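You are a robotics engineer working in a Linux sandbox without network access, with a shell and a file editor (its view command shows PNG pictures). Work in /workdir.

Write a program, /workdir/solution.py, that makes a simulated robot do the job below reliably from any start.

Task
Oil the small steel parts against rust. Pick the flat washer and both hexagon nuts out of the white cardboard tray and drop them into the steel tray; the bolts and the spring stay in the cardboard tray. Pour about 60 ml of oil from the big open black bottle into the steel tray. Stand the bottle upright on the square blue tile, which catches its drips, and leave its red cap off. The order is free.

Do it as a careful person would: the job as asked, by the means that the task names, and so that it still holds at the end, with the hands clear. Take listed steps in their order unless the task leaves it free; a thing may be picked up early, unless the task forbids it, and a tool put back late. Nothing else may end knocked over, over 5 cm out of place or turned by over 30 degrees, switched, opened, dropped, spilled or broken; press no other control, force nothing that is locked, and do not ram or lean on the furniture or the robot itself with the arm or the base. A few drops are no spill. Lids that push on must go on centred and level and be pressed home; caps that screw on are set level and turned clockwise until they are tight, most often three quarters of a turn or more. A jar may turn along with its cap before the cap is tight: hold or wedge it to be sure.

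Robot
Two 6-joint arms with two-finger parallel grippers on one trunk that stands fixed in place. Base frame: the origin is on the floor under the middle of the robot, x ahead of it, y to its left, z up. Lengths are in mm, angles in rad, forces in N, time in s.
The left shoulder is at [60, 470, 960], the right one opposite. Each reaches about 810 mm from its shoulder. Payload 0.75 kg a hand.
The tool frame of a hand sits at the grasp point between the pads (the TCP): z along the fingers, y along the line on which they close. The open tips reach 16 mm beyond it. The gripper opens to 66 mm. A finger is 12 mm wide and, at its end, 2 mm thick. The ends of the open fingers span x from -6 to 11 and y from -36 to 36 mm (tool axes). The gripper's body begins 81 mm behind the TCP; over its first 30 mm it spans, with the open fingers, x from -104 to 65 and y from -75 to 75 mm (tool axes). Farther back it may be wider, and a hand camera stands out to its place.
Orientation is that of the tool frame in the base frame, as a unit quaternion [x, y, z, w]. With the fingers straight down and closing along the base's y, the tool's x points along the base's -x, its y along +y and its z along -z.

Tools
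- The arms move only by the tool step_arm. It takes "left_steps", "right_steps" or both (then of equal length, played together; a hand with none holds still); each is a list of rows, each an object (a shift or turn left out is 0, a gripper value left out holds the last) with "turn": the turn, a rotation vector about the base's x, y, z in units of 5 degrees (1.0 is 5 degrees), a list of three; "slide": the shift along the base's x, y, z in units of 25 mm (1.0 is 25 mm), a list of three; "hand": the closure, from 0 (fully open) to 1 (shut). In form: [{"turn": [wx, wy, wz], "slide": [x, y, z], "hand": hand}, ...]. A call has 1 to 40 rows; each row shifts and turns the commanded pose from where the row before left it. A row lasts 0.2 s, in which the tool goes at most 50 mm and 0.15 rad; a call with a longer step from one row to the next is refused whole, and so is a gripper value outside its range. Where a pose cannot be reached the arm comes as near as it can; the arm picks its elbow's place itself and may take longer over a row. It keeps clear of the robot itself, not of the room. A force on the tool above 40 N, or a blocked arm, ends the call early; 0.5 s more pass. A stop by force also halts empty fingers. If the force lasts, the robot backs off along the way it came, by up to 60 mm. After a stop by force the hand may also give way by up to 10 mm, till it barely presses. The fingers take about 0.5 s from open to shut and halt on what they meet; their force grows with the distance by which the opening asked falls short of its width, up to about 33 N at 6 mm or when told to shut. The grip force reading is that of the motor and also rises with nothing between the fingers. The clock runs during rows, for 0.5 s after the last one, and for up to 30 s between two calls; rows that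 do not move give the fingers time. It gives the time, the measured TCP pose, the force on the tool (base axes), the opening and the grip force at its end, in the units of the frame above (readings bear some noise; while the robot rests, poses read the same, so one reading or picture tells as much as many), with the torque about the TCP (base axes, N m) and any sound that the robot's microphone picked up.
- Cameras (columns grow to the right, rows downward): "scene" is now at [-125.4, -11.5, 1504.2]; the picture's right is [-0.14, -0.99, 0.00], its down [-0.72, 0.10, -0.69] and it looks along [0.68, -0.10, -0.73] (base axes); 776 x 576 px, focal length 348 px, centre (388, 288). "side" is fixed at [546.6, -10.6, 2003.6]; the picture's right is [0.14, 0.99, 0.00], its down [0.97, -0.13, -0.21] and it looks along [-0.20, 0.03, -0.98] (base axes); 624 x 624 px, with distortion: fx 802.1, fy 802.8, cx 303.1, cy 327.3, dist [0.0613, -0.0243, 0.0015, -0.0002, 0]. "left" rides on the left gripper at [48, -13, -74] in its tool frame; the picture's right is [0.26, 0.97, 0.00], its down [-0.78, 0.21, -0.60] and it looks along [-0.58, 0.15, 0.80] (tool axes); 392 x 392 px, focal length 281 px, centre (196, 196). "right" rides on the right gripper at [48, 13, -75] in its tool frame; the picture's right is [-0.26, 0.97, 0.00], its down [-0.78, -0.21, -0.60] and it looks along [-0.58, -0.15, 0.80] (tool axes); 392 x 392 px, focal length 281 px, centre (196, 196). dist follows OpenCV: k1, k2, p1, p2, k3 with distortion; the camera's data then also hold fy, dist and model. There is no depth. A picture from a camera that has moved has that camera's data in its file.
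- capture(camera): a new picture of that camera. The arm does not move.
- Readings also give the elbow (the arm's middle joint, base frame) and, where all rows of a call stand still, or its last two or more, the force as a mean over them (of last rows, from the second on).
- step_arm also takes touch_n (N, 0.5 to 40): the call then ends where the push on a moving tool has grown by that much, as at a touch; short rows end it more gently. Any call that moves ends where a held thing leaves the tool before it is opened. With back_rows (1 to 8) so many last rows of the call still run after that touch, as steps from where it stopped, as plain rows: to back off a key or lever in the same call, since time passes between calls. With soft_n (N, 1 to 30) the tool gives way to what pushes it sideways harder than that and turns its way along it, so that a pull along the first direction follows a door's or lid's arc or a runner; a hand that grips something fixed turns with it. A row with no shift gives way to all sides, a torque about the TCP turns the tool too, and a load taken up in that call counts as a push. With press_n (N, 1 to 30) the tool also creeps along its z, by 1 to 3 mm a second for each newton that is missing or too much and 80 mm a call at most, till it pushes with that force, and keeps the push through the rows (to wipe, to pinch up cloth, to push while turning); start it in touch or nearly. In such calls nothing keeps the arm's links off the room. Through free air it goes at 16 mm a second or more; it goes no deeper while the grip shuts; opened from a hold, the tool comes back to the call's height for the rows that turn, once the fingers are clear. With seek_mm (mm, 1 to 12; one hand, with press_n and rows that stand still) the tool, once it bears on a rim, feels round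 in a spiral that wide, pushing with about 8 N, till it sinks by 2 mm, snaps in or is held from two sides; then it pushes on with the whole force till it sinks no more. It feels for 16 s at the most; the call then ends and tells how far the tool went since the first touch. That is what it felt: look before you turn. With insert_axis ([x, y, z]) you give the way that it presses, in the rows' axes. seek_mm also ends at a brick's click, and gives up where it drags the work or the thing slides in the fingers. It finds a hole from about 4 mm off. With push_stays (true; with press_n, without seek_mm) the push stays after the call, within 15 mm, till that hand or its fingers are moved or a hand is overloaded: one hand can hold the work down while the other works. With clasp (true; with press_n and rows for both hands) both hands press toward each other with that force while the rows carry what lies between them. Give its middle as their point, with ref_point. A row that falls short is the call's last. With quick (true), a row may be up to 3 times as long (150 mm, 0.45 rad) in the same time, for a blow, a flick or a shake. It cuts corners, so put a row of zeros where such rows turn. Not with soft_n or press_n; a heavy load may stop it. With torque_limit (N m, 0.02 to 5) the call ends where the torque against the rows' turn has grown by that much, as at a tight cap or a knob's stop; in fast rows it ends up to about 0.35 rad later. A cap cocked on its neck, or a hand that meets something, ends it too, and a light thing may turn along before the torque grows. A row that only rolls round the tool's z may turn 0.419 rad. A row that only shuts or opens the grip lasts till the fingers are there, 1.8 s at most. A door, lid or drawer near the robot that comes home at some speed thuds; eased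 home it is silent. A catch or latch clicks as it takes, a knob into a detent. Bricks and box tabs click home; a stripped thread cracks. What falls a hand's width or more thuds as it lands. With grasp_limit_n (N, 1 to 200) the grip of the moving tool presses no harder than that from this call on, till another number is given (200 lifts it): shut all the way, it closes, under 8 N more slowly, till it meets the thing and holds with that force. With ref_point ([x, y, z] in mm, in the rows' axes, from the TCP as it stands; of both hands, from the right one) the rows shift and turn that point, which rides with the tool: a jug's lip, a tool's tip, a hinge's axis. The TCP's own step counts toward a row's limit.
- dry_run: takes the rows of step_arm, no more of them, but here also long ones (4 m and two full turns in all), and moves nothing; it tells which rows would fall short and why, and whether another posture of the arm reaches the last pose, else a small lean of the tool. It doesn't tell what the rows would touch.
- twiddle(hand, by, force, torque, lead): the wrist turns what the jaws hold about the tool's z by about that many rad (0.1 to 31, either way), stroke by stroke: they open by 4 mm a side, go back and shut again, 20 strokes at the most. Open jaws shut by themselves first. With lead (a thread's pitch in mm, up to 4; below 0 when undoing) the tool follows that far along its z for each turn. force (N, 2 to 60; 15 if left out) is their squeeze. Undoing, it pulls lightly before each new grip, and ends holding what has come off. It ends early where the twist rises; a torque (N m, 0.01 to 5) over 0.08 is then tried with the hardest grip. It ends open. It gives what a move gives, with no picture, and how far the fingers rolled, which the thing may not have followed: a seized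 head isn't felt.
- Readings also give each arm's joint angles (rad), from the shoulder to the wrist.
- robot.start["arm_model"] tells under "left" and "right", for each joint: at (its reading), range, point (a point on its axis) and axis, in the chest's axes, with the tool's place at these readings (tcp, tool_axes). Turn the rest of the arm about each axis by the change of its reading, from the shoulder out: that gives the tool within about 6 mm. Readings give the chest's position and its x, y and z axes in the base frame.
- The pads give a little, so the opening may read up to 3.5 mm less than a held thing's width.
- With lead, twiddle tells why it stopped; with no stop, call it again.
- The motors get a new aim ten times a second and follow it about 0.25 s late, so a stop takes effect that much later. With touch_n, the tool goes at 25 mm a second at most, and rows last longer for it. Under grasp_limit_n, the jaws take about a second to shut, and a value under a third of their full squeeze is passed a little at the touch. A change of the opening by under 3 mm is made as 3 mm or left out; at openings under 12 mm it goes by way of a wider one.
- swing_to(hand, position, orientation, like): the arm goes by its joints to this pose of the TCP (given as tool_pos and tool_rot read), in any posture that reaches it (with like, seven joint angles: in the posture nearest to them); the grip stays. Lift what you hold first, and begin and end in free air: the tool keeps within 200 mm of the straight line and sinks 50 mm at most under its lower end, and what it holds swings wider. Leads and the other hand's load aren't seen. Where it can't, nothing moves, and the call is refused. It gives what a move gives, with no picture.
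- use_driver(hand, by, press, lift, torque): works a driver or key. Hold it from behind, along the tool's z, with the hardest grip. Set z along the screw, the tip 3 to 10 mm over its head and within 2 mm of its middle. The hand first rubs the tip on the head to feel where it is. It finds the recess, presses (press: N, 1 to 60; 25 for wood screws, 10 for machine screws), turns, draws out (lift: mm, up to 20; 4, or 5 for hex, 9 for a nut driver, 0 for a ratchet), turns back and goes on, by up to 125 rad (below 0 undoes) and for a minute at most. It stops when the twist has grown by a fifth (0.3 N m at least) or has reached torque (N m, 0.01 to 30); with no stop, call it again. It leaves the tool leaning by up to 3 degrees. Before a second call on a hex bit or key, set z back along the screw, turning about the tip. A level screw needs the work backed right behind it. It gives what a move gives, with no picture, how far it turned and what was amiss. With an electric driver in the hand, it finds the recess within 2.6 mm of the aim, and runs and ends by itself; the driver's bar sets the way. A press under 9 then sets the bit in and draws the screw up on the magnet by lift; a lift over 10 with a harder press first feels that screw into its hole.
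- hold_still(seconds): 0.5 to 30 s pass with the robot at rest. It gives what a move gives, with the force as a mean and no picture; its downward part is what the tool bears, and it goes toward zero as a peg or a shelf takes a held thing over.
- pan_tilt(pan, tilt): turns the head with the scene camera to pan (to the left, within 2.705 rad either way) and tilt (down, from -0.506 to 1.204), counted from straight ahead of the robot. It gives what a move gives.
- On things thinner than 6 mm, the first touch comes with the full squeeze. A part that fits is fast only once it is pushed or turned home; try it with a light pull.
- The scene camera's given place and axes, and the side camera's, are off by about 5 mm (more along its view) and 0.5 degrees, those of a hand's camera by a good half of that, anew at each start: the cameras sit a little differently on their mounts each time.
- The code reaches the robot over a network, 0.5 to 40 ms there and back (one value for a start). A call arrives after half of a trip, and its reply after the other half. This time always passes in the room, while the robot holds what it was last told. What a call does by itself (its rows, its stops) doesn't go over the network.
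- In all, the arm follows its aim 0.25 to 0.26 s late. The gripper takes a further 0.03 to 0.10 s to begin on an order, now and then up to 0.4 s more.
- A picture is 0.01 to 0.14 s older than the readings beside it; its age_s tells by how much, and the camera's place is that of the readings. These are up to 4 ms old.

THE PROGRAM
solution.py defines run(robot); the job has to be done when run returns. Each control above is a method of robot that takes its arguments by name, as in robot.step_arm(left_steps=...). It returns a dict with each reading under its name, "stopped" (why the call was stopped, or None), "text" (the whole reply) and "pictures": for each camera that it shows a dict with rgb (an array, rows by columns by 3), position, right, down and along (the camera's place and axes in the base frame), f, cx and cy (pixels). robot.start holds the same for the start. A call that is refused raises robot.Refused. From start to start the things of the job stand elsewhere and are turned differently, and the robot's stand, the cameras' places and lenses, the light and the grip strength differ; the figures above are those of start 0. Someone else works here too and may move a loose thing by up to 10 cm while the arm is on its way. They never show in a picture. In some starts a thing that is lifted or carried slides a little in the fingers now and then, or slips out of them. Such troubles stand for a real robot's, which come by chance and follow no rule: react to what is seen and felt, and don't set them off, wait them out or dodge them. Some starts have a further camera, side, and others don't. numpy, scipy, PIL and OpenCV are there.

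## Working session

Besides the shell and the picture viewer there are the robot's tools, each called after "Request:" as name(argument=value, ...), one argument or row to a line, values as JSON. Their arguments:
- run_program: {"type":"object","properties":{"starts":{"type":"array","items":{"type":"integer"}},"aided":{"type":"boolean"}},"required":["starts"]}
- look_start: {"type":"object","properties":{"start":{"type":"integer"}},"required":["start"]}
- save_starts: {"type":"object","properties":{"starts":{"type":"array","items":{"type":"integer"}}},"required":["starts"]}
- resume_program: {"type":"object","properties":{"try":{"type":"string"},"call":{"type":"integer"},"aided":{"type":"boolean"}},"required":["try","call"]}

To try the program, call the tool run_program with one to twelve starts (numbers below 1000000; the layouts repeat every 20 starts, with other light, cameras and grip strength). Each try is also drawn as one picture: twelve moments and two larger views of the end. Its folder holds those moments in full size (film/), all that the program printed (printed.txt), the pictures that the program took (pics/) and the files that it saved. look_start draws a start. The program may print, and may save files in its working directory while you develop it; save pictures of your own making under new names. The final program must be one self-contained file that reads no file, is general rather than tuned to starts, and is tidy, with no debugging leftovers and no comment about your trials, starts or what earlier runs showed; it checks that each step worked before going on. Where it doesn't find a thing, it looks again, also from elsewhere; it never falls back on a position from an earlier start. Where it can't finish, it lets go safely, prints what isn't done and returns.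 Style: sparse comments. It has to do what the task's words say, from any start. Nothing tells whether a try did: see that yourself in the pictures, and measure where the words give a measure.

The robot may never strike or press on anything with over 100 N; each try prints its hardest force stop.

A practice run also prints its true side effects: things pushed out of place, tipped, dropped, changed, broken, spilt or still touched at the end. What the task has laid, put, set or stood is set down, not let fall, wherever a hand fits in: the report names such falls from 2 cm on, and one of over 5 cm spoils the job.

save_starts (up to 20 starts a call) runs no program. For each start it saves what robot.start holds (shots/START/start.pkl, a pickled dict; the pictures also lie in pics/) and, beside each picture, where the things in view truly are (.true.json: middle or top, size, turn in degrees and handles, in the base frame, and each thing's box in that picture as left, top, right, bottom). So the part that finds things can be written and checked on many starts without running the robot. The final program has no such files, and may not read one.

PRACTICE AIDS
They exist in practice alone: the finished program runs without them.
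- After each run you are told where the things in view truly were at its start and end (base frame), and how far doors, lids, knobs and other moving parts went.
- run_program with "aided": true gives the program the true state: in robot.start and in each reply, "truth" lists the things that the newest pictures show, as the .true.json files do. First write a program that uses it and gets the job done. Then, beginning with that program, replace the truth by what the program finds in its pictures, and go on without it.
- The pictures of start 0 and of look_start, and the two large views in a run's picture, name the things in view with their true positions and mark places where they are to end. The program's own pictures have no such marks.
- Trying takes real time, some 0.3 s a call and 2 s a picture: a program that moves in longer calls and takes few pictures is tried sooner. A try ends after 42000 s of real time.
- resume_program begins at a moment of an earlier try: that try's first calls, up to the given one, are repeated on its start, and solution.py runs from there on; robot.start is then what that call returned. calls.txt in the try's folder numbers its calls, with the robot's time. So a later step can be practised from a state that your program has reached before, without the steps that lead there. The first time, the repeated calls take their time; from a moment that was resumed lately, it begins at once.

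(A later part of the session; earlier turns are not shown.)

```bash
cd /workdir && ls && ls src dev runs && wc -l src/*.py
```

```text
dev
pics
runs
shots
solution.py
src
start0
summ.py
v
dev:
a1.py
a2.py
a3.py
a4.py
a5.py
b1.py
botviews.pkl
cal.pkl
dbg.py
e1.py
e10.py
e11.py
e2.py
e3.py
e4.py
e5.py
e6.py
e7.py
e8.py
e9.py
edge.py
f1.py
f2.py
fake.py
fake2.py
feas.py
full14.pkl
full2.pkl
full7.pkl
k1.py
k2.py
k3.py
k4.py
k5.py
kin.py
load.py
mk.sh
mont.py
ov.py
p1.py
p2.py
s1.py
sh.py
t1.py
t10.py
t11.py
t2.py
t3.py
t4.py
t5.py
t6.py
t7.py
t8.py
t9.py
u1.py
u2.py
u3.py
u4.py
u5.py
xlib.py

runs:
002_start1
003_start2
004_start2
005_start14
005_start2
005_start7
006_start2
007_start2
008_start2
009_start2
011_start0
011_start3
011_start4
011_start8
012_start0
012_start3
013_start0
013_start3
014_start0
015_start1
015_start3
015_start5
015_start6
016_start0
016_start2
016_start3
017_start0
017_start14
017_start3
017_start7
018_start0
018_start1
018_start11
018_start12
018_start16
018_start19
018_start4
018_start9

src:
a_head.py
b_arm.py
c_see.py
d_parts.py
e_oil.py
f_job.py
   63 src/a_head.py
  193 src/b_arm.py
  353 src/c_see.py
  112 src/d_parts.py
   38 src/e_oil.py
  443 src/f_job.py
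 1202 total
```

```bash
cd /workdir && cat src/a_head.py src/b_arm.py
```

```text
"""Oil the small steel parts: nuts and washer into the steel tray, 60 ml of oil over them, bottle onto the tile."""
import contextlib
import itertools

import cv2
import numpy as np
from scipy.ndimage import gaussian_filter1d, map_coordinates
from scipy.optimize import least_squares
from scipy.spatial import ConvexHull
from scipy.spatial.transform import Rotation

BENCH = 910.0
UP = np.array([0.0, 0.0, 1.0])
JOINTS = [0, 1, 3, 4, 5, 6]


class Trouble(Exception):
    pass


class Slip(Trouble):
    pass


def unit(v):
    v = np.asarray(v, float)
    return v / (np.linalg.norm(v, axis=-1, keepdims=True) + 1e-12)


def turn(v):
    a = np.sqrt(v[0] ** 2 + v[1] ** 2 + v[2] ** 2)
    if a < 1e-12:
        return np.eye(3)
    k = np.array([[0, -v[2], v[1]], [v[2], 0, -v[0]], [-v[1], v[0], 0]]) / a
    return np.eye(3) + np.sin(a) * k + (1 - np.cos(a)) * k @ k


def rotvec(R):
    return Rotation.from_matrix(R).as_rotvec()


def yawed(a):
    return turn([0, 0, a])


def heading(a):
    return np.array([np.cos(a), np.sin(a), 0.0])


def bearing(v):
    return np.arctan2(v[1], v[0])


def frame(z, x_hint):
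    z = unit(z)
    x = unit(x_hint - z * (np.asarray(x_hint) @ z))
    return np.column_stack([x, np.cross(z, x), z])


def wrap(a, period=2 * np.pi):
    return (a + period / 2) % period - period / 2


# ---------------------------------------------------------------- arms

class Arm:
    """One arm. `q` are the motor readings; `pose` gives where the fingers truly are, by the calibration `cal`."""

    def __init__(self, robot, name):
        self.robot, self.name = robot, name
        start = robot.start
        model = start["arm_model"][name]
        axes, origin = np.array(start["chest axes"], float).T, np.array(start["chest position"], float)
        self.at = np.array(model["at"])[JOINTS]
        self.range = np.array(model["range"])[JOINTS]
        self.points = np.array(model["point"])[JOINTS] @ axes.T + origin
        self.axes = unit(np.array(model["axis"])[JOINTS] @ axes.T)
        self.tcp = axes @ np.array(model["tcp"]) + origin
        self.tool = Rotation.from_matrix(axes @ np.array(model["tool_axes"]).T).as_matrix()
        self.shoulder = self.points[1]
        picture = start["pictures"][name]
        self.mount = self.tool.T @ (np.array(picture["position"]) - self.tcp)
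        self.mount_axes = picture_axes(picture) @ self.tool
        self.cal = np.zeros(12)           # joint offsets, then shift and turn of the hand
        self.load = 0.0
        self.q = self.at.copy()
        self.read(start)
        self.side = np.zeros(6)           # where each joint stands in its friction band
        self.bias = np.array([0, -0.012, -0.006, 0, 0, 0])
        self.aim = self.q + self.bias
        self.goal = self.q.copy()

    def chain(self, q):
        R, t, points, axes = np.eye(3), np.zeros(3), [], []
        for p, a, d in zip(self.points, self.axes, q - self.at):
            points.append(R @ p + t)
            axes.append(R @ a)
            Q = turn(a * d)
            t, R = t + R @ (p - Q @ p), R @ Q
        return R @ self.tcp + t, R @ self.tool, np.array(points), np.array(axes)

    def solve(self, p, R, q):
        for _ in range(40):
            p0, R0, points, axes = self.chain(q)
            error = np.r_[p - p0, 200 * rotvec(R @ R0.T)]
            if np.abs(error).max() < 0.01:
                break
            J = np.vstack([np.cross(axes, p0 - points).T, 200 * axes.T])
            step = np.linalg.solve(J.T @ J + 4 * np.eye(6), J.T @ error)
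            q = np.clip(q + step / max(1, np.abs(step).max() / 0.4), self.range[:, 0], self.range[:, 1])
        return q, np.abs(error).max()

    def pose(self, q=None):
        p, R = self.chain((self.q if q is None else q) + self.cal[:6])[:2]
        return p + R @ self.cal[6:9], R @ turn(self.cal[9:])

    def camera(self, q):
        p, R = self.pose(q)
        return p + R @ self.mount, self.mount_axes @ R.T

    def joints_for(self, p, R, seed=None):
        seed = self.goal if seed is None else seed
        R = R @ turn(-self.cal[9:])
        q, error = self.solve(p - R @ self.cal[6:9], R, seed + self.cal[:6])
        q = q - self.cal[:6]
        inside = (q > self.range[:, 0] + 0.04).all() and (q < self.range[:, 1] - 0.04).all()
        return q if error < 0.3 and inside and q[2] > 0.3 and q[4] > 0.12 else None

    def posture(self, p, R):
        """Joints for a pose that may lie far from the present one."""
        for roll in 0, -2, 2:
            q = self.joints_for(p, R, np.array([self.goal[0], 0.2, 1.4, 0, 1.3, roll]))
            if q is not None and q[2] > 0.42 and q[4] > 0.22:
                return q

    def looking(self, eye, target, facing):
        """The pose with the camera at eye and the target above the fingers in its picture; the tool's x points to facing."""
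        sight = unit(self.mount_axes[2] + [0.17, 0, 0.1])
        R = frame(np.subtract(target, eye), heading(facing)) @ frame(sight, [1, 0, 0]).T
        return eye - R @ self.mount, R

    def read(self, reply):
        n = self.name
        p, R = np.array(reply[n + "_tool_pos"], float), Rotation.from_quat(reply[n + "_tool_rot"]).as_matrix()
        self.q = self.solve(p, R, np.array(reply[n + "_joint angles"])[JOINTS])[0]
        self.width = reply[n + "_gripper_width"]
        self.reply = reply

    def band(self, q):
        p, _, points, _ = self.chain(q)
        reach = np.linalg.norm((points[4] - self.shoulder)[:2])
        extra = self.load * np.linalg.norm((p - self.shoulder)[:2]) / 1000
        return np.array([3, 5 + reach / 38 + 1.4 * extra, 8 + 1.2 * extra, 5 + 0.5 * extra, 4.5 + 0.5 * extra, 3]) / 1000

    def play(self, path, hand=None, rest=0, lead=2.0, **options):
        """Runs through the joint positions in `path`, one a row, leading each joint by its friction, `lead` bands a row at most."""
        last, before, side = self.q, self.q, self.side.copy()
        rows, aim = [], self.aim
        for q in path:
            moving = np.abs(q - last) > 0.0012
            side = np.clip(side + moving * lead * np.sign(q - last), -1, 1)
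            last = np.where(moving, q, last)
            aim, old = last + self.bias + side * self.band(q), aim
            rows += self.rows(old, aim)
        if not rows:
            rows = [{}]
        if hand is not None:
            rows[0]["hand"] = float(np.clip(1 - hand / 66, 0, 1))
        rows += [{} for _ in range(rest)]
        for i in range(0, len(rows), 40):
            self.read(self.robot.step_arm(**{self.name + "_steps": rows[i:i + 40]}, **options))
            if self.reply["stopped"]:
                self.aim, self.goal, self.side = self.q + self.bias, self.q.copy(), np.zeros(6)
                return False
        band = self.band(self.q)
        moved = (np.abs(self.q - before) > 0.002) & (np.abs(last - before) > 0.002)
        stand = (aim - self.q - self.bias) / band
        self.side = np.where(moved & (np.abs(side) == 1), side, np.clip(stand, -1, 1))
        self.bias = aim - self.q - self.side * band
        self.aim = aim
        if len(path):
            self.goal = path[-1]
        return True

    def follow(self, path, hand=None, rest=0):
        """A move through free air. It ends where a held thing is lost, and goes on where friction sets off the force stop."""
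        width = self.width
        for _ in range(4):
            if self.play(path, hand, rest) or (hand is None and self.width < width - 4):
                return
            note(self,'STOP') #D
            path = path[np.abs(np.array(path) - self.q).sum(1).argmin():]
        raise Trouble(f"the {self.name} arm was stopped: {self.reply['stopped']}")

    def rows(self, q0, q1):
        (p0, R0), (p1, R1) = self.chain(q0)[:2], self.chain(q1)[:2]
        slide, spin = p1 - p0, rotvec(R1 @ R0.T)
        n = int(max(np.linalg.norm(slide) / 48, np.linalg.norm(spin) / 0.145)) + 1
        return [{"slide": (slide / 25 / n).tolist(), "turn": (np.degrees(spin) / 5 / n).tolist()} for _ in range(n)]

    def line(self, p, R, step=25, q=None):
        q = self.goal if q is None else q
        p0, R0 = self.pose(q)
        spin = rotvec(R @ R0.T)
        n = int(max(np.linalg.norm(p - p0), 250 * np.linalg.norm(spin)) / step) + 1
        path = []
        for t in np.arange(1, n + 1) / n:
            q = self.joints_for(p0 + t * (p - p0), turn(t * spin) @ R0, q)
            if q is None:
                raise Trouble(f"the {self.name} arm cannot reach {np.round(p)}")
            path.append(q)
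        return path

    def swing(self, q1, q=None, step=28):
        q = self.goal if q is None else q
        n = int(np.abs((q1 - q) * [600, 550, 450, 280, 280, 240]).max() / step) + 1
        return [q + t * (q1 - q) for t in np.arange(1, n + 1) / n]

    def creep(self, p, R):
        """A short step that makes up part of the last one's error; returns how far the tool is then from p."""
        q = self.line(p, R, 1000)[-1]
        if self.play([q - 0.4 * (self.goal - self.q)], rest=1, lead=0.4):
            self.goal = q
        return self.pose()[0] - p

    def sink(self, pose_at, distances, limit):
        """Creeps through pose_at(distance) until it stalls or the support passes limit; returns the height left and the most support."""
        most = -np.inf
        for distance in distances:
            for _ in range(3):
                late = self.creep(*pose_at(distance))[2]
                note(self,f'd{distance}') #D
                most = max(most, self.support())
                if most > limit or self.reply["stopped"]:
                    return distance + late, most
                if late < 1.5:
                    break
            if late > 3.2:
                break
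        return distance + late, most

    def support(self):
        """The upward force on the tool by the elbow's torque, whose friction is steady while the tool sinks."""
        p, _, points, axes = self.chain(self.q)
        lever = np.cross(axes[2], p - points[2])
        return (lever @ self.reply[self.name + "_force"] + 1000 * axes[2] @ self.reply[self.name + "_torque"]) / lever[2]

    def grip(self, opening, **options):
        self.play([], hand=opening, rest=2, **options)
        return self.width


def picture_axes(picture):
    return Rotation.from_matrix(np.array([picture["right"], picture["down"], picture["along"]], float)).as_matrix()
```

```bash
cd /workdir && cat src/c_see.py
```

```text
# ---------------------------------------------------------------- seeing

TIP = np.array([3.6, 0.0, 16.0])          # middle of the fingertips' ends in the tool frame


def finger(depth, opening, side):
    """The four edges of a finger at these distances from its end: 4 x n x 3, tool frame."""
    d = np.asarray(depth, float)
    front, back, z = 8.7 + 0.204 * d, -1.4 - 0.317 * d, TIP[2] - d
    inner, outer = opening / 2 + 0.078 * d, opening / 2 + np.minimum(1.55 + 0.368 * d, 24)
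    edges = [(front + 0.015 * d, outer), (front, inner), (back, inner), (back, outer)]
    return np.array([np.column_stack([x, side * y, z]) for x, y in edges])


class View:
    """A picture with the place of its camera: that of an arm at its readings, or the head's with its mount error."""

    def __init__(self, picture, arm=None, error=None):
        self.rgb = np.asarray(picture["rgb"], np.float32)
        self.f, self.centre = picture["f"], np.array([picture["cx"], picture["cy"]]) - 0.5
        self.arm, self.error, self.nudge = arm, error, np.zeros(6)
        self.size = np.array(self.rgb.shape[1::-1])
        if arm:
            self.q, self.opening = arm.q.copy(), arm.width
        else:
            self.given = np.array(picture["position"], float), picture_axes(picture)
        self.free = self.unhidden()
        self.update()

    def update(self):
        eye, axes = self.arm.camera(self.q) if self.arm else self.given
        shift = self.nudge if self.arm else self.nudge + self.error
        self.eye, self.axes = eye + shift[:3] @ axes, turn(shift[3:]) @ axes

    def pixels(self, points):
        q = (points - self.eye) @ self.axes.T
        return np.where(q[..., 2:] > 5, q[..., :2] / np.maximum(q[..., 2:], 5) * self.f + self.centre, -1e4)

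    def ground(self, uv, z):
        rays = np.concatenate([(uv - self.centre) / self.f, np.ones_like(uv[..., :1])], -1) @ self.axes
        return self.eye + rays * (z - self.eye[2]) / np.minimum(rays[..., 2:], -1e-3)

    def unhidden(self):
        """Mask of the picture without its border and the fingers."""
        mask = np.zeros(self.rgb.shape[:2], np.uint8)
        mask[3:-3, 3:-3] = 1
        for side in (-1, 1) if self.arm else ():
            q = (finger(np.arange(0, 90, 5), self.opening, side).reshape(-1, 3) - self.arm.mount) @ self.arm.mount_axes.T
            q = q[q[:, 2] > 4]
            hull = cv2.convexHull(np.int32(q[:, :2] / q[:, 2:] * self.f + self.centre))
            cv2.fillConvexPoly(mask, hull, 0)
            cv2.polylines(mask, [hull], True, 0, 12)
        return mask

    def shade(self, kind):
        r, g, b = np.moveaxis(self.rgb, 2, 0)
        if kind == "blue":
            return 1.5 * np.maximum(b - r, 0) / (b + 30)
        grey = np.log((r + g + b) / 3 + 12)
        return grey if kind == "light" else -grey


def sample(image, uv, outside=0):
    return map_coordinates(image, [uv[..., 1], uv[..., 0]], order=1, cval=outside, output=np.float32)


def rounded(a, b, r, z, n=4):
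    angles = [(k + np.arange(n + 1) / max(n, 1)) * np.pi / 2 for k in range(4)]
    signs = [(1, 1), (-1, 1), (-1, -1), (1, -1)]
    return np.array([[i * (a - r) + r * np.cos(t), j * (b - r) + r * np.sin(t), z]
                     for ts, (i, j) in zip(angles, signs) for t in ts])


def block(a, b, low, high):
    return np.vstack([rounded(a, b, 0, low, 0), rounded(a, b, 0, high, 0)])


class Thing:
    """A thing made of convex parts; `place` is its x, y and yaw, `foot` the height of its frame."""

    def __init__(self, name, parts, shade, period, foot=BENCH):
        self.name, self.parts, self.shade, self.period, self.foot = name, parts, shade, period, foot
        self.faces = [np.unique(ConvexHull(part).equations.round(4), axis=0) for part in parts]
        self.place = np.zeros(3)

    @property
    def at(self):
        return np.array([self.place[0], self.place[1], self.foot])

    def world(self, points):
        return np.asarray(points, float) @ yawed(self.place[2]).T + self.at

    def own(self, points):
        return (points - self.at) @ yawed(self.place[2])

    def covers(self, eye, points, part, reach=1.0):
        """Whether the sight lines to the points (own frame) cross that part."""
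        normal, offset = self.faces[part][:, :3], self.faces[part][:, 3] - 2.5
        start, slope = normal @ eye + offset, (points - eye) @ normal.T
        t = -start / np.where(np.abs(slope) < 1e-9, 1e-9, slope)
        return np.where(slope < 0, t, 0).max(1) < np.minimum(np.where(slope >= 0, t, 9).min(1), reach)

    def outline(self, eye, count):
        """Points of the outline seen from eye (own frame), with the outward directions there."""
        eye, rings = self.own(eye), []
        for part in self.parts:
            q = (part - eye) @ frame(part.mean(0) - eye, [0.3, 0.9, 0.2])
            flat = np.float32(q[:, :2] / np.maximum(q[:, 2:], 1))
            order = cv2.convexHull(flat, returnPoints=False)[:, 0]
            order = np.r_[order, order[0]]
            rings.append((part[order], np.r_[0, np.linalg.norm(np.diff(flat[order], axis=0), axis=1).cumsum()]))
        step, found = sum(ring[1][-1] for ring in rings) / count, []
        for k, (ring, length) in enumerate(rings):
            s = np.arange(step / 2, length[-1], step)
            i = np.searchsorted(length, s) - 1
            edge = ring[i + 1] - ring[i]
            points = ring[i] + edge * ((s - length[i]) / (length[i + 1] - length[i]))[:, None]
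            out = unit(np.cross(edge, points - eye))
            out *= np.sign(((points - self.parts[k].mean(0)) * out).sum(1))[:, None]
            keep = np.ones(len(s), bool)
            for other in set(range(len(rings))) - {k}:
                keep &= ~self.covers(eye, points, other, 9)
            found.append((points[keep], out[keep]))
        return [np.vstack(a) for a in zip(*found)]

    def marks(self, view, others=(), count=160):
        """The outline's visible points (own frame), their pixels and the outward directions in the picture."""
        points, out = self.outline(view.eye, count)
        world = self.world(points)
        uv, out = view.pixels(world), unit((out @ yawed(self.place[2]).T @ view.axes.T)[:, :2])
        keep = sample(view.free, uv) > 0.9
        for other in others:
            for part in range(len(other.parts)) if other is not self else ():
                keep &= ~other.covers(other.own(view.eye), other.own(world), part)
        return points[keep], uv[keep], out[keep]

    def prepare(self, view, gap):
        return np.where(view.free, cv2.GaussianBlur(view.shade(self.shade), (0, 0), gap / 2), np.nan), None

    def contrast(self, image, uv, out, gap):
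        inner, outer = sample(image, uv - gap * out, np.nan), sample(image, uv + gap * out, np.nan)
        return np.nan_to_num(0.45 * np.tanh(np.maximum(inner - outer, -0.15) / 0.45))


class Pan(Thing):
    """An open tray that shows by the bright line of its rim, which is the second half of its corners."""

    def outline(self, eye, count):
        rim = self.parts[0][len(self.parts[0]) // 2:]
        rim = np.vstack([rim, rim[:1]])
        length = np.r_[0, np.linalg.norm(np.diff(rim, axis=0), axis=1).cumsum()]
        s = (np.arange(count) + 0.5) / count * length[-1]
        i = np.searchsorted(length, s) - 1
        points = np.column_stack([np.interp(s, length, c) for c in rim.T])
        return points, unit(np.cross(rim[i + 1] - rim[i], points - self.own(eye)))

    core = np.array([[x, y, 44] for x in np.linspace(-85, 85, 6) for y in np.linspace(-54, 54, 4)])

    def prepare(self, view, gap):
        """The lines in the picture, and what is unlike a plain grey floor."""
        grey = view.shade("light")
        fine, wide = (cv2.GaussianBlur(grey, (0, 0), s) for s in (0.7, 2))
        lines = cv2.dilate(np.clip(4 * (fine - wide), -0.05, 0.4), np.ones((2 * int(gap / 1.3) + 1,) * 2))
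        rough = np.minimum(2 * np.hypot(cv2.Sobel(wide, -1, 1, 0), cv2.Sobel(wide, -1, 0, 1)) / 3, 0.3)
        colour = np.ptp(view.rgb, axis=2) / (view.rgb.max(2) + 20)
        bright = np.abs(wide - np.median(grey)) - 0.3
        return lines * view.free, (rough + np.clip(np.maximum(colour - 0.2, bright), 0, 0.4)) * view.free

    def contrast(self, image, uv, out, gap):
        return sample(image, uv)


LIP, NECK = 210, 17


class Bottle(Thing):
    """The oil bottle: dark but for its label, with a black mouth."""

    core = np.array([[x, y, LIP] for x, y in ((0, 0), (7, 0), (-7, 0), (0, 7), (0, -7))] + [[0, 0, z] for z in (30, 60, 90)])

    def __init__(self):
        rings = [(47, 24, 15, 0), (57, 25, 14, 3), (58.6, 26.2, 13.5, 138), (55.6, 24.2, 14, 152), (41.3, 23.1, 14.2, 169),
                 (26.4, 20.2, 13.1, 183), (17.4, 18.8, 14, 192)]
        body = np.vstack([rounded(*ring) for ring in rings] + [block(16, 28, 8, 140)])
        neck = np.vstack([rounded(NECK, NECK, NECK, z, 6) for z in (190.5, LIP)])
        super().__init__("oil bottle", [body, neck], "dark", np.pi)

    def prepare(self, view, gap):
        grey = view.rgb.mean(2)
        ratio = grey / np.median(grey)
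        odd = np.where(ratio > 2.2, 0.5, np.clip((ratio - 0.25) / 0.65, 0, 1)) * 0.25 - 0.15
        return super().prepare(view, gap)[0], None if view.arm else odd

    def contrast(self, image, uv, out, gap):
        step = np.nan_to_num(sample(image, uv - gap * out, np.nan) - sample(image, uv + gap * out, np.nan))
        return np.where(step < -0.45, 0.1, 0.3 * np.tanh(np.maximum(step, -0.1) / 0.3))


def make_things():
    tile = Thing("blue tile", [block(75, 75, 7.2, 7.8)], "blue", np.pi / 2)
    card = Thing("cardboard tray", [block(100, 55, 0, 40)], "light", np.pi)
    steel = Pan("steel tray", [np.vstack([rounded(126, 75, 6, 40), rounded(134, 84, 9, 85)])], "line", np.pi)
    return tile, card, steel, Bottle()


def search(thing, views, middle, span, step, yaws, others=()):
    """Tries the thing's outline on a grid of places, leaves it at the best and returns the contrast there."""
    line = np.arange(-span, span + 0.1, step)
    shifts = np.stack(np.meshgrid(line, line, [0]), -1).reshape(-1, 3)
    scores, counts = np.zeros((2, len(yaws), len(shifts)))
    for view in views:
        gap = max(0.6 * max(step, 1.5) * view.f / np.linalg.norm(np.r_[middle[:2], thing.foot + 50] - view.eye), 1.2)
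        image, odd = thing.prepare(view, gap)
        for i, yaw in enumerate(yaws):
            thing.place[:] = middle[0], middle[1], yaw
            points, _, out = thing.marks(view, others, 72)
            scores[i] += thing.contrast(image, view.pixels(thing.world(points) + shifts[:, None]), out, gap).sum(1)
            if odd is not None:
                scores[i] -= sample(odd, view.pixels(thing.world(thing.core) + shifts[:, None])).mean(1) * len(points)
            counts[i] += len(points)
    scores /= np.maximum(counts, 40)
    i, k = np.unravel_index(scores.argmax(), scores.shape)
    thing.place[:] = middle[0] + shifts[k, 0], middle[1] + shifts[k, 1], wrap(yaws[i], thing.period)
    return scores[i, k]


def sharpen(thing, views, span, others=()):
    """Searches round the thing's place on finer and finer grids."""
    turns = thing.period / 2 if span > 20 else 0.2
    while span > 2:
        score = search(thing, views, thing.place.copy(), span, span / 4, thing.place[2] + np.linspace(-turns, turns, 11), others)
        span, turns = span / 2.5, turns / 3
    return score


def find(thing, view, others=()):
    """Searches the part of the bench where the thing can be worked on, in a picture of the head."""
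    found = []
    for x in (330, 450, 570):
        for y in (-60, 60, 180, 300) if "tray" in thing.name else (-330, -210, -90, 30):
            for yaws in np.array_split(np.arange(0, thing.period, 0.11), 3):
                found.append((search(thing, [view], (x, y), 60, 6, yaws, others), *thing.place))
    best = []
    for _, *place in sorted(found, reverse=True)[:10]:
        thing.place[:] = place
        best.append((sharpen(thing, [view], 14, others), *thing.place))
    score, *thing.place[:] = max(best)
    return score


def edges(view, thing, others, reach):
    """Measures where the outline's points truly lie in the picture, within reach pixels."""
    points, uv, out = thing.marks(view, others)
    s = np.arange(-reach - 2, reach + 2.01, 0.25)
    channel = {"blue": view.rgb[..., 2], "light": view.rgb[..., 1], "dark": -view.rgb.mean(2)}[thing.shade]
    along = out[:, ::-1] * [1, -1]
    profile = sum(map_coordinates(channel, np.moveaxis((uv + k * along)[:, None] + s[:, None] * out[:, None], 2, 0)[::-1],
                                  order=1, mode="nearest") for k in (-1.5, 0, 1.5)) / 3
    slope = -4 * gaussian_filter1d(profile, 3, axis=1, order=1)[:, 8:-8]
    k = slope.argmax(1)
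    keep = (slope.max(1) > (1.5 if thing.shade == "dark" else 6)) & (k > 0) & (k < slope.shape[1] - 1)
    return view, thing, points[keep], (uv + s[k + 8, None] * out)[keep], out[keep]


def misses(measured):
    for view in {m[0] for m in measured}:
        view.update()
    return np.concatenate([((view.pixels(thing.world(points)) - uv) * out).sum(1) for view, thing, points, uv, out in measured])


def adjust(errors, unknowns, scale):
    """Robust least squares over arrays that are changed in place; unknowns are (array, expected value, spread)."""
    expected, spread = (np.concatenate([np.broadcast_to(u[k], u[0].shape) for u in unknowns]) for k in (1, 2))
    ends = np.cumsum([len(u[0]) for u in unknowns])[:-1]

    def cost(x):
        for u, part in zip(unknowns, np.split(expected + x * spread, ends)):
            u[0][:] = part
        e = errors()
        return np.r_[np.sign(e) * scale * np.sqrt(np.log1p((e / scale) ** 2)) / 1.5, x]

    x = (np.concatenate([u[0] for u in unknowns]) - expected) / spread
    cost(least_squares(cost, x, method="lm", diff_step=1e-6, xtol=1e-4, ftol=1e-4).x)


def fit(views, things, others, unknowns, reaches):
    """Lays the things' outlines on the pictures' edges; returns the share of each outline that is met."""
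    for reach in reaches:
        measured = [edges(view, thing, others, reach) for view in views for thing in things]
        adjust(lambda: misses(measured), unknowns, max(reach / 5, 0.6))
    met = np.array([(np.abs(misses([m])) < 1).sum() for m in measured])
    return (met / [max(len(thing.marks(view, others)[0]), 25) for view in views for thing in things]).reshape(len(views), -1)


def aim_view(view, things, others):
    """Finds by how much an uncalibrated hand camera is turned and shifted."""
    line = np.radians(np.arange(-12, 12.1, 0.75))
    turns = np.stack(np.meshgrid(line, line, np.radians(np.arange(-8, 8.1, 2))), -1).reshape(-1, 3)
    axes, score = Rotation.from_rotvec(turns).as_matrix() @ view.axes, 0
    for thing in things:
        image = thing.prepare(view, 5)[0]
        points, _, out = thing.marks(view, others, 80)
        q = np.einsum("kij,nj->kni", axes, thing.world(points) - view.eye)
        score = score + thing.contrast(image, q[..., :2] / np.maximum(q[..., 2:], 1) * view.f + view.centre, out, 5).sum(1)
    view.nudge[3:] = turns[score.argmax()]
    view.update()
    fit([view], things, others, [(view.nudge, 0, [30, 30, 30, 0.2, 0.2, 0.2])], (14, 9, 5, 3))


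def fit_mount(arm, views):
    """Places the hand's camera by the edges of the fingers in its pictures."""
    greys = [view.shade("light") for view in views]
    edge = np.median([np.hypot(cv2.Sobel(g, -1, 1, 0), cv2.Sobel(g, -1, 0, 1)) for g in greys], 0)
    view, t, lines = views[0], np.linspace(0.12, 0.88, 8)[:, None], []
    for side in (-1, 1):
        f = finger([0, 50, 70], view.opening, side)
        notch = np.array([[2.8, 1.5, -2.7], [10.4, 4.2, -37.7], [-13.5, 5.4, -52.7]])
        notch = (notch + [0, view.opening / 2, 0]) * [1, side, 1]
        lines += [f[0, :2], f[1, :2], f[2, ::2], f[1:3, 0], notch[:2], notch[::2]]
    points = np.vstack([a + t * (b - a) for a, b in lines])
    along = np.repeat([unit(b - a) for a, b in lines], len(t), 0)

    def pixels(p, x):
        q = (p - arm.mount - x[..., None, :3]) @ (turn(x.reshape(-1, 6)[0, 3:]) @ arm.mount_axes).T
        return q[..., :2] / q[..., 2:] * view.f + view.centre

    line = np.arange(-9.6, 9.7, 0.6)
    grid = np.stack(np.meshgrid(line, line, line, 0, 0, 0), -1).reshape(-1, 6)
    x = grid[np.nanmean(sample(cv2.GaussianBlur(np.minimum(edge, 0.8), (0, 0), 1.5), pixels(points, grid), np.nan), 1).argmax()]
    for reach in (4, 3, 2):
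        uv, s = pixels(points, x), np.arange(-reach, reach + 0.01, 0.25)
        tangent = unit(pixels(points + along, x) - uv)
        out = tangent[:, ::-1] * [1, -1]
        profile = sum(sample(edge, (uv + k * tangent)[:, None] + s[:, None] * out[:, None]) for k in range(-2, 3)) / 5
        profile = gaussian_filter1d(profile, 2.5, axis=1)
        keep, seen = profile.max(1) > 0.2, uv + s[profile.argmax(1), None] * out
        adjust(lambda: 4 * ((pixels(points, x) - seen) * out).sum(1)[keep], [(x, 0, [3, 3, 3, 0.005, 0.005, 0.005])], 2)
    arm.mount, arm.mount_axes = arm.mount + x[:3], turn(x[3:]) @ arm.mount_axes
    for view in views:
        view.free = view.unhidden()
        view.update()


def calibrate(arms, views, head, guides, others):
    """Fits the arms' joint offsets, the head camera's error and the guides' places to all views at once."""
    unknowns = [(arm.cal, 0, [0.02, 0.015, 0.015, 0.05, 0.03, 0.05, 1.5, 1.5, 1.5, 0.003, 0.003, 0.003]) for arm in arms]
    unknowns += [(head.error, 0, [3, 3, 5, 0.007, 0.007, 0.007])] + [(g.place, g.place.copy(), [30, 30, 0.2]) for g in guides]
    measured = [edges(view, guide, others, 3) for view in views + [head] for guide in guides]
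    for view in views:
        view.nudge[:] = 0
    for scale in (30, 3):
        adjust(lambda: misses(measured), unknowns, scale)
    return fit(views + [head], guides, others, unknowns, (5, 3, 2))
```

```bash
cd /workdir && cat src/d_parts.py src/e_oil.py
```

```text
# ---------------------------------------------------------------- small parts

class Part:
    """A washer or nut that lies flat: its outer and inner half widths, height, number of sides and the height to hold it at."""

    def __init__(self, name, outer, inner, height, sides, hold):
        self.name, self.outer, self.inner, self.height, self.sides, self.hold = name, outer, inner, height, sides, hold

    def fits(self, opening):
        return -4 < opening - 2 * self.outer < 3

    def ring(self, half, yaw, count):
        """Points round the ring (as complex numbers) and the outward directions there."""
        a = (np.arange(count) + 0.5) * 2 * np.pi / count
        face = a - wrap(a, 2 * np.pi / self.sides)
        return half / np.cos(a - face) * np.exp(1j * (a + yaw)), np.exp(1j * (face + yaw))

    def stencil(self, yaw):
        stencil = np.zeros((71, 71), complex)
        for half, share in (self.outer, 0.7), (self.inner, 0.3):
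            points, out = self.ring(half, yaw, 360)
            at = np.round(points * FINE + 35 + 35j)
            np.add.at(stencil, (at.imag.astype(int), at.real.astype(int)), share / 360 * out ** 2)
        return stencil


WASHER, NUT = Part("washer", 14, 5.3, 2, 360, 0), Part("nut", 8, 4.2, 8, 6, 2)
FINE = 2                                  # pixels a millimetre in a plan
FLOOR = 4                                 # the cardboard's thickness


def plan(view, tray, half, height):
    """The picture laid flat on a level over the tray: grid points, edge directions as doubled angles, free mask."""
    x, y = np.meshgrid(*(np.arange(-h, h, 1 / FINE) for h in half))
    grid = tray.world(np.dstack([x, y, np.full_like(x, height)]))
    uv = view.pixels(grid)
    r, g, b = (np.log(sample(view.rgb[..., k], uv) + 15) for k in range(3))
    edge = power = 0
    for channel, blur, gain in ((r + g + b) / 3, 1.2, 1), ((r + g) / 2 - b, 1.8, 3):
        smooth = cv2.GaussianBlur(gain * channel, (0, 0), blur)
        slope = (cv2.Sobel(smooth, -1, 1, 0) + 1j * cv2.Sobel(smooth, -1, 0, 1)) / 8
        edge, power = edge + slope ** 2, power + np.abs(slope) ** 2
    free = sample(view.free, uv) > 0.9
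    return grid, free * edge / (power + 0.018 ** 2), free


def spot(part, view, tray, half, floor, least=0.5):
    """All places in the tray where such a part shows, best first: score, the middle of its foot, yaw of a flat."""
    grid, edge, free = plan(view, tray, half, floor + part.height)
    yaws = np.arange(0, 2 * np.pi / part.sides - 0.01, 0.07)
    scores = []
    for yaw in yaws:
        stencil = part.stencil(yaw)
        match = cv2.filter2D(edge.real, -1, stencil.real) + cv2.filter2D(edge.imag, -1, stencil.imag)
        scores.append(match / np.maximum(cv2.filter2D(np.float32(free), -1, np.abs(stencil)), 0.7))
    best, found = cv2.GaussianBlur(np.max(scores, 0), (0, 0), 0.8), []
    while best.max() > least:
        i, j = np.unravel_index(best.argmax(), best.shape)
        found.append((best[i, j], grid[i, j] - part.height * UP, tray.place[2] + yaws[np.argmax([s[i, j] for s in scores])]))
        cv2.circle(best, (int(j), int(i)), int(1.5 * part.outer * FINE), 0, -1)
    return found


def clutter(view, tray, low):
    """A function that gives the distance from points to what lies in the cardboard tray, but for the (foot, part) in low."""
    grid, edge, _ = plan(view, tray, (94, 49), FLOOR + 6)
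    strong = np.abs(edge) > 0.9
    for at, part in low:
        strong &= np.linalg.norm((grid - at)[..., :2], axis=2) > part.outer + 4
    taken = cv2.erode(cv2.dilate(np.uint8(strong), np.ones((7, 7))), np.ones((11, 11)))
    distance = cv2.distanceTransform(1 - taken, cv2.DIST_L2, 5) - cv2.distanceTransform(taken, cv2.DIST_L2, 5)
    return lambda points: sample(distance / FINE, (tray.own(points)[:, :2] + [94, 49]) * FINE, 20)


def wall_gap(tray, half, thick, top, points):
    p = tray.own(points)
    q = np.abs(p[:, :2]) - half
    outside = np.linalg.norm(np.maximum(q, 0), axis=1) + np.minimum(q.max(1), 0)
    gaps = np.column_stack([np.maximum(outside, -outside - thick), p[:, 2] - top])
    return (np.linalg.norm(np.maximum(gaps, 0), axis=1) + np.minimum(gaps.max(1), 0)).min()


def hand_points(arm, opening):
    """Points on the fingers and on the fronts of their rail, the bracket and the camera, in the tool frame."""
    edges = np.array([finger(np.arange(0, 97, 3), opening, side) for side in (-1, 1)])
    fingers = np.array([edges, (edges + np.roll(edges, 1, 1)) / 2])
    rail = np.stack(np.meshgrid(np.linspace(-40, 40, 9), np.linspace(-75, 75, 16), -81), -1)
    bracket = np.stack(np.meshgrid(np.linspace(-104, -45, 7), np.linspace(-25, 25, 6), -88), -1)
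    camera = arm.mount + np.array([[i, j, 0] for i in (-12, 0, 12) for j in (-12, 0, 12)]) @ arm.mount_axes
    return np.vstack([points.reshape(-1, 3) for points in (fingers, rail, bracket, camera)])


def pinches(arm, part, at, yaw, card, steel, free):
    """Ways to pinch the part with both fingertips low beside it, the roomiest first: cost, TCP from the part, rotation, opening."""
    found = []
    for facing in np.radians(np.arange(60, 281, 5)):
        off_flat = wrap(facing + np.pi / 2 - yaw, 2 * np.pi / part.sides)
        width = 2 * part.outer * np.cos(np.pi / part.sides - abs(off_flat)) / np.cos(np.pi / part.sides)
        for play in 2.5, 3.5:
            points = hand_points(arm, width + 2 * play)
            for lean, aside in itertools.product(np.radians(np.arange(-20, 21, 5)), (-2, 0, 2)):
                R = frame(-UP, heading(facing)) @ turn([0, lean, 0])
                raised = 5 * abs(np.sin(lean)) + aside * R[2, 0]
                offset = -R @ (TIP + [aside, 0, 0]) + (raised + part.hold) * UP
                world = at + offset + points @ R.T
                cost = (np.exp(-wall_gap(card, (100, 55), 3, 40, world) / 2)
                        + np.exp((3 - wall_gap(steel, (135, 85), 12, 86, world)) / 3)
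                        + 0.8 * np.exp(-free(world[world[:, 2] < at[2] + 7]).min() / 1.5)
                        + np.exp(-play / 1.2) + 2 * (raised / (part.height - part.hold)) ** 2 + 0.8 * lean ** 2
                        + 0.01 * aside ** 2 + 0.35 * np.sin(3 * off_flat) ** 2 + 0.02 * (facing - 2.8) ** 2)
                found.append((cost, offset, R, width + 2 * play))
    return sorted(found, key=lambda way: way[0])
# ---------------------------------------------------------------- oil

PAN_FLOOR = 44                            # the steel tray's floor above the bench
ML_PER_TINT = 0.009                       # oil on a square millimetre of that floor, by how much it yellows it


def linear(rgb):
    return np.where(rgb > 10.3, ((rgb / 255 + 0.055) / 1.055) ** 2.4, rgb / 3294.6) + 1e-4


class Gauge:
    """Tells the oil in the steel tray by its colour, against pictures of the dry tray from a camera that stands still."""

    def __init__(self, view, tray):
        x, y = np.meshgrid(np.arange(-128, 129, 2), np.arange(-78, 79, 2))
        self.uv = view.pixels(tray.world(np.dstack([x, y, np.full_like(x, PAN_FLOOR)])))
        self.around = np.uint8(view.rgb.max(2) < 200)
        cv2.fillConvexPoly(self.around, cv2.convexHull(np.int32(self.uv.reshape(-1, 2))), 0)
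        self.first = linear(cv2.GaussianBlur(view.rgb, (0, 0), 1.5))
        self.dry = [self.floor(view)]

    def floor(self, view):
        """The floor's colours at the first picture's exposure."""
        light = linear(cv2.GaussianBlur(view.rgb, (0, 0), 1.5))
        light /= np.median((light / self.first)[self.around > 0], 0)
        return np.dstack([sample(light[..., k], self.uv, 1) for k in range(3)]) ** (1 / 2.2)

    def read(self, view):
        floor = self.floor(view)
        ratio = floor / np.mean(self.dry[-7:-2] or self.dry, 0)
        tint = np.minimum(ratio[..., :2].mean(2) - ratio[..., 2], 0.5)
        wet = cv2.morphologyEx(np.uint8(tint > 0.07), cv2.MORPH_OPEN, np.ones((4, 4)))
        amount = 4 * ML_PER_TINT * (tint * wet).sum()
        if amount < 0.2:
            self.dry.append(floor)
        return amount
```

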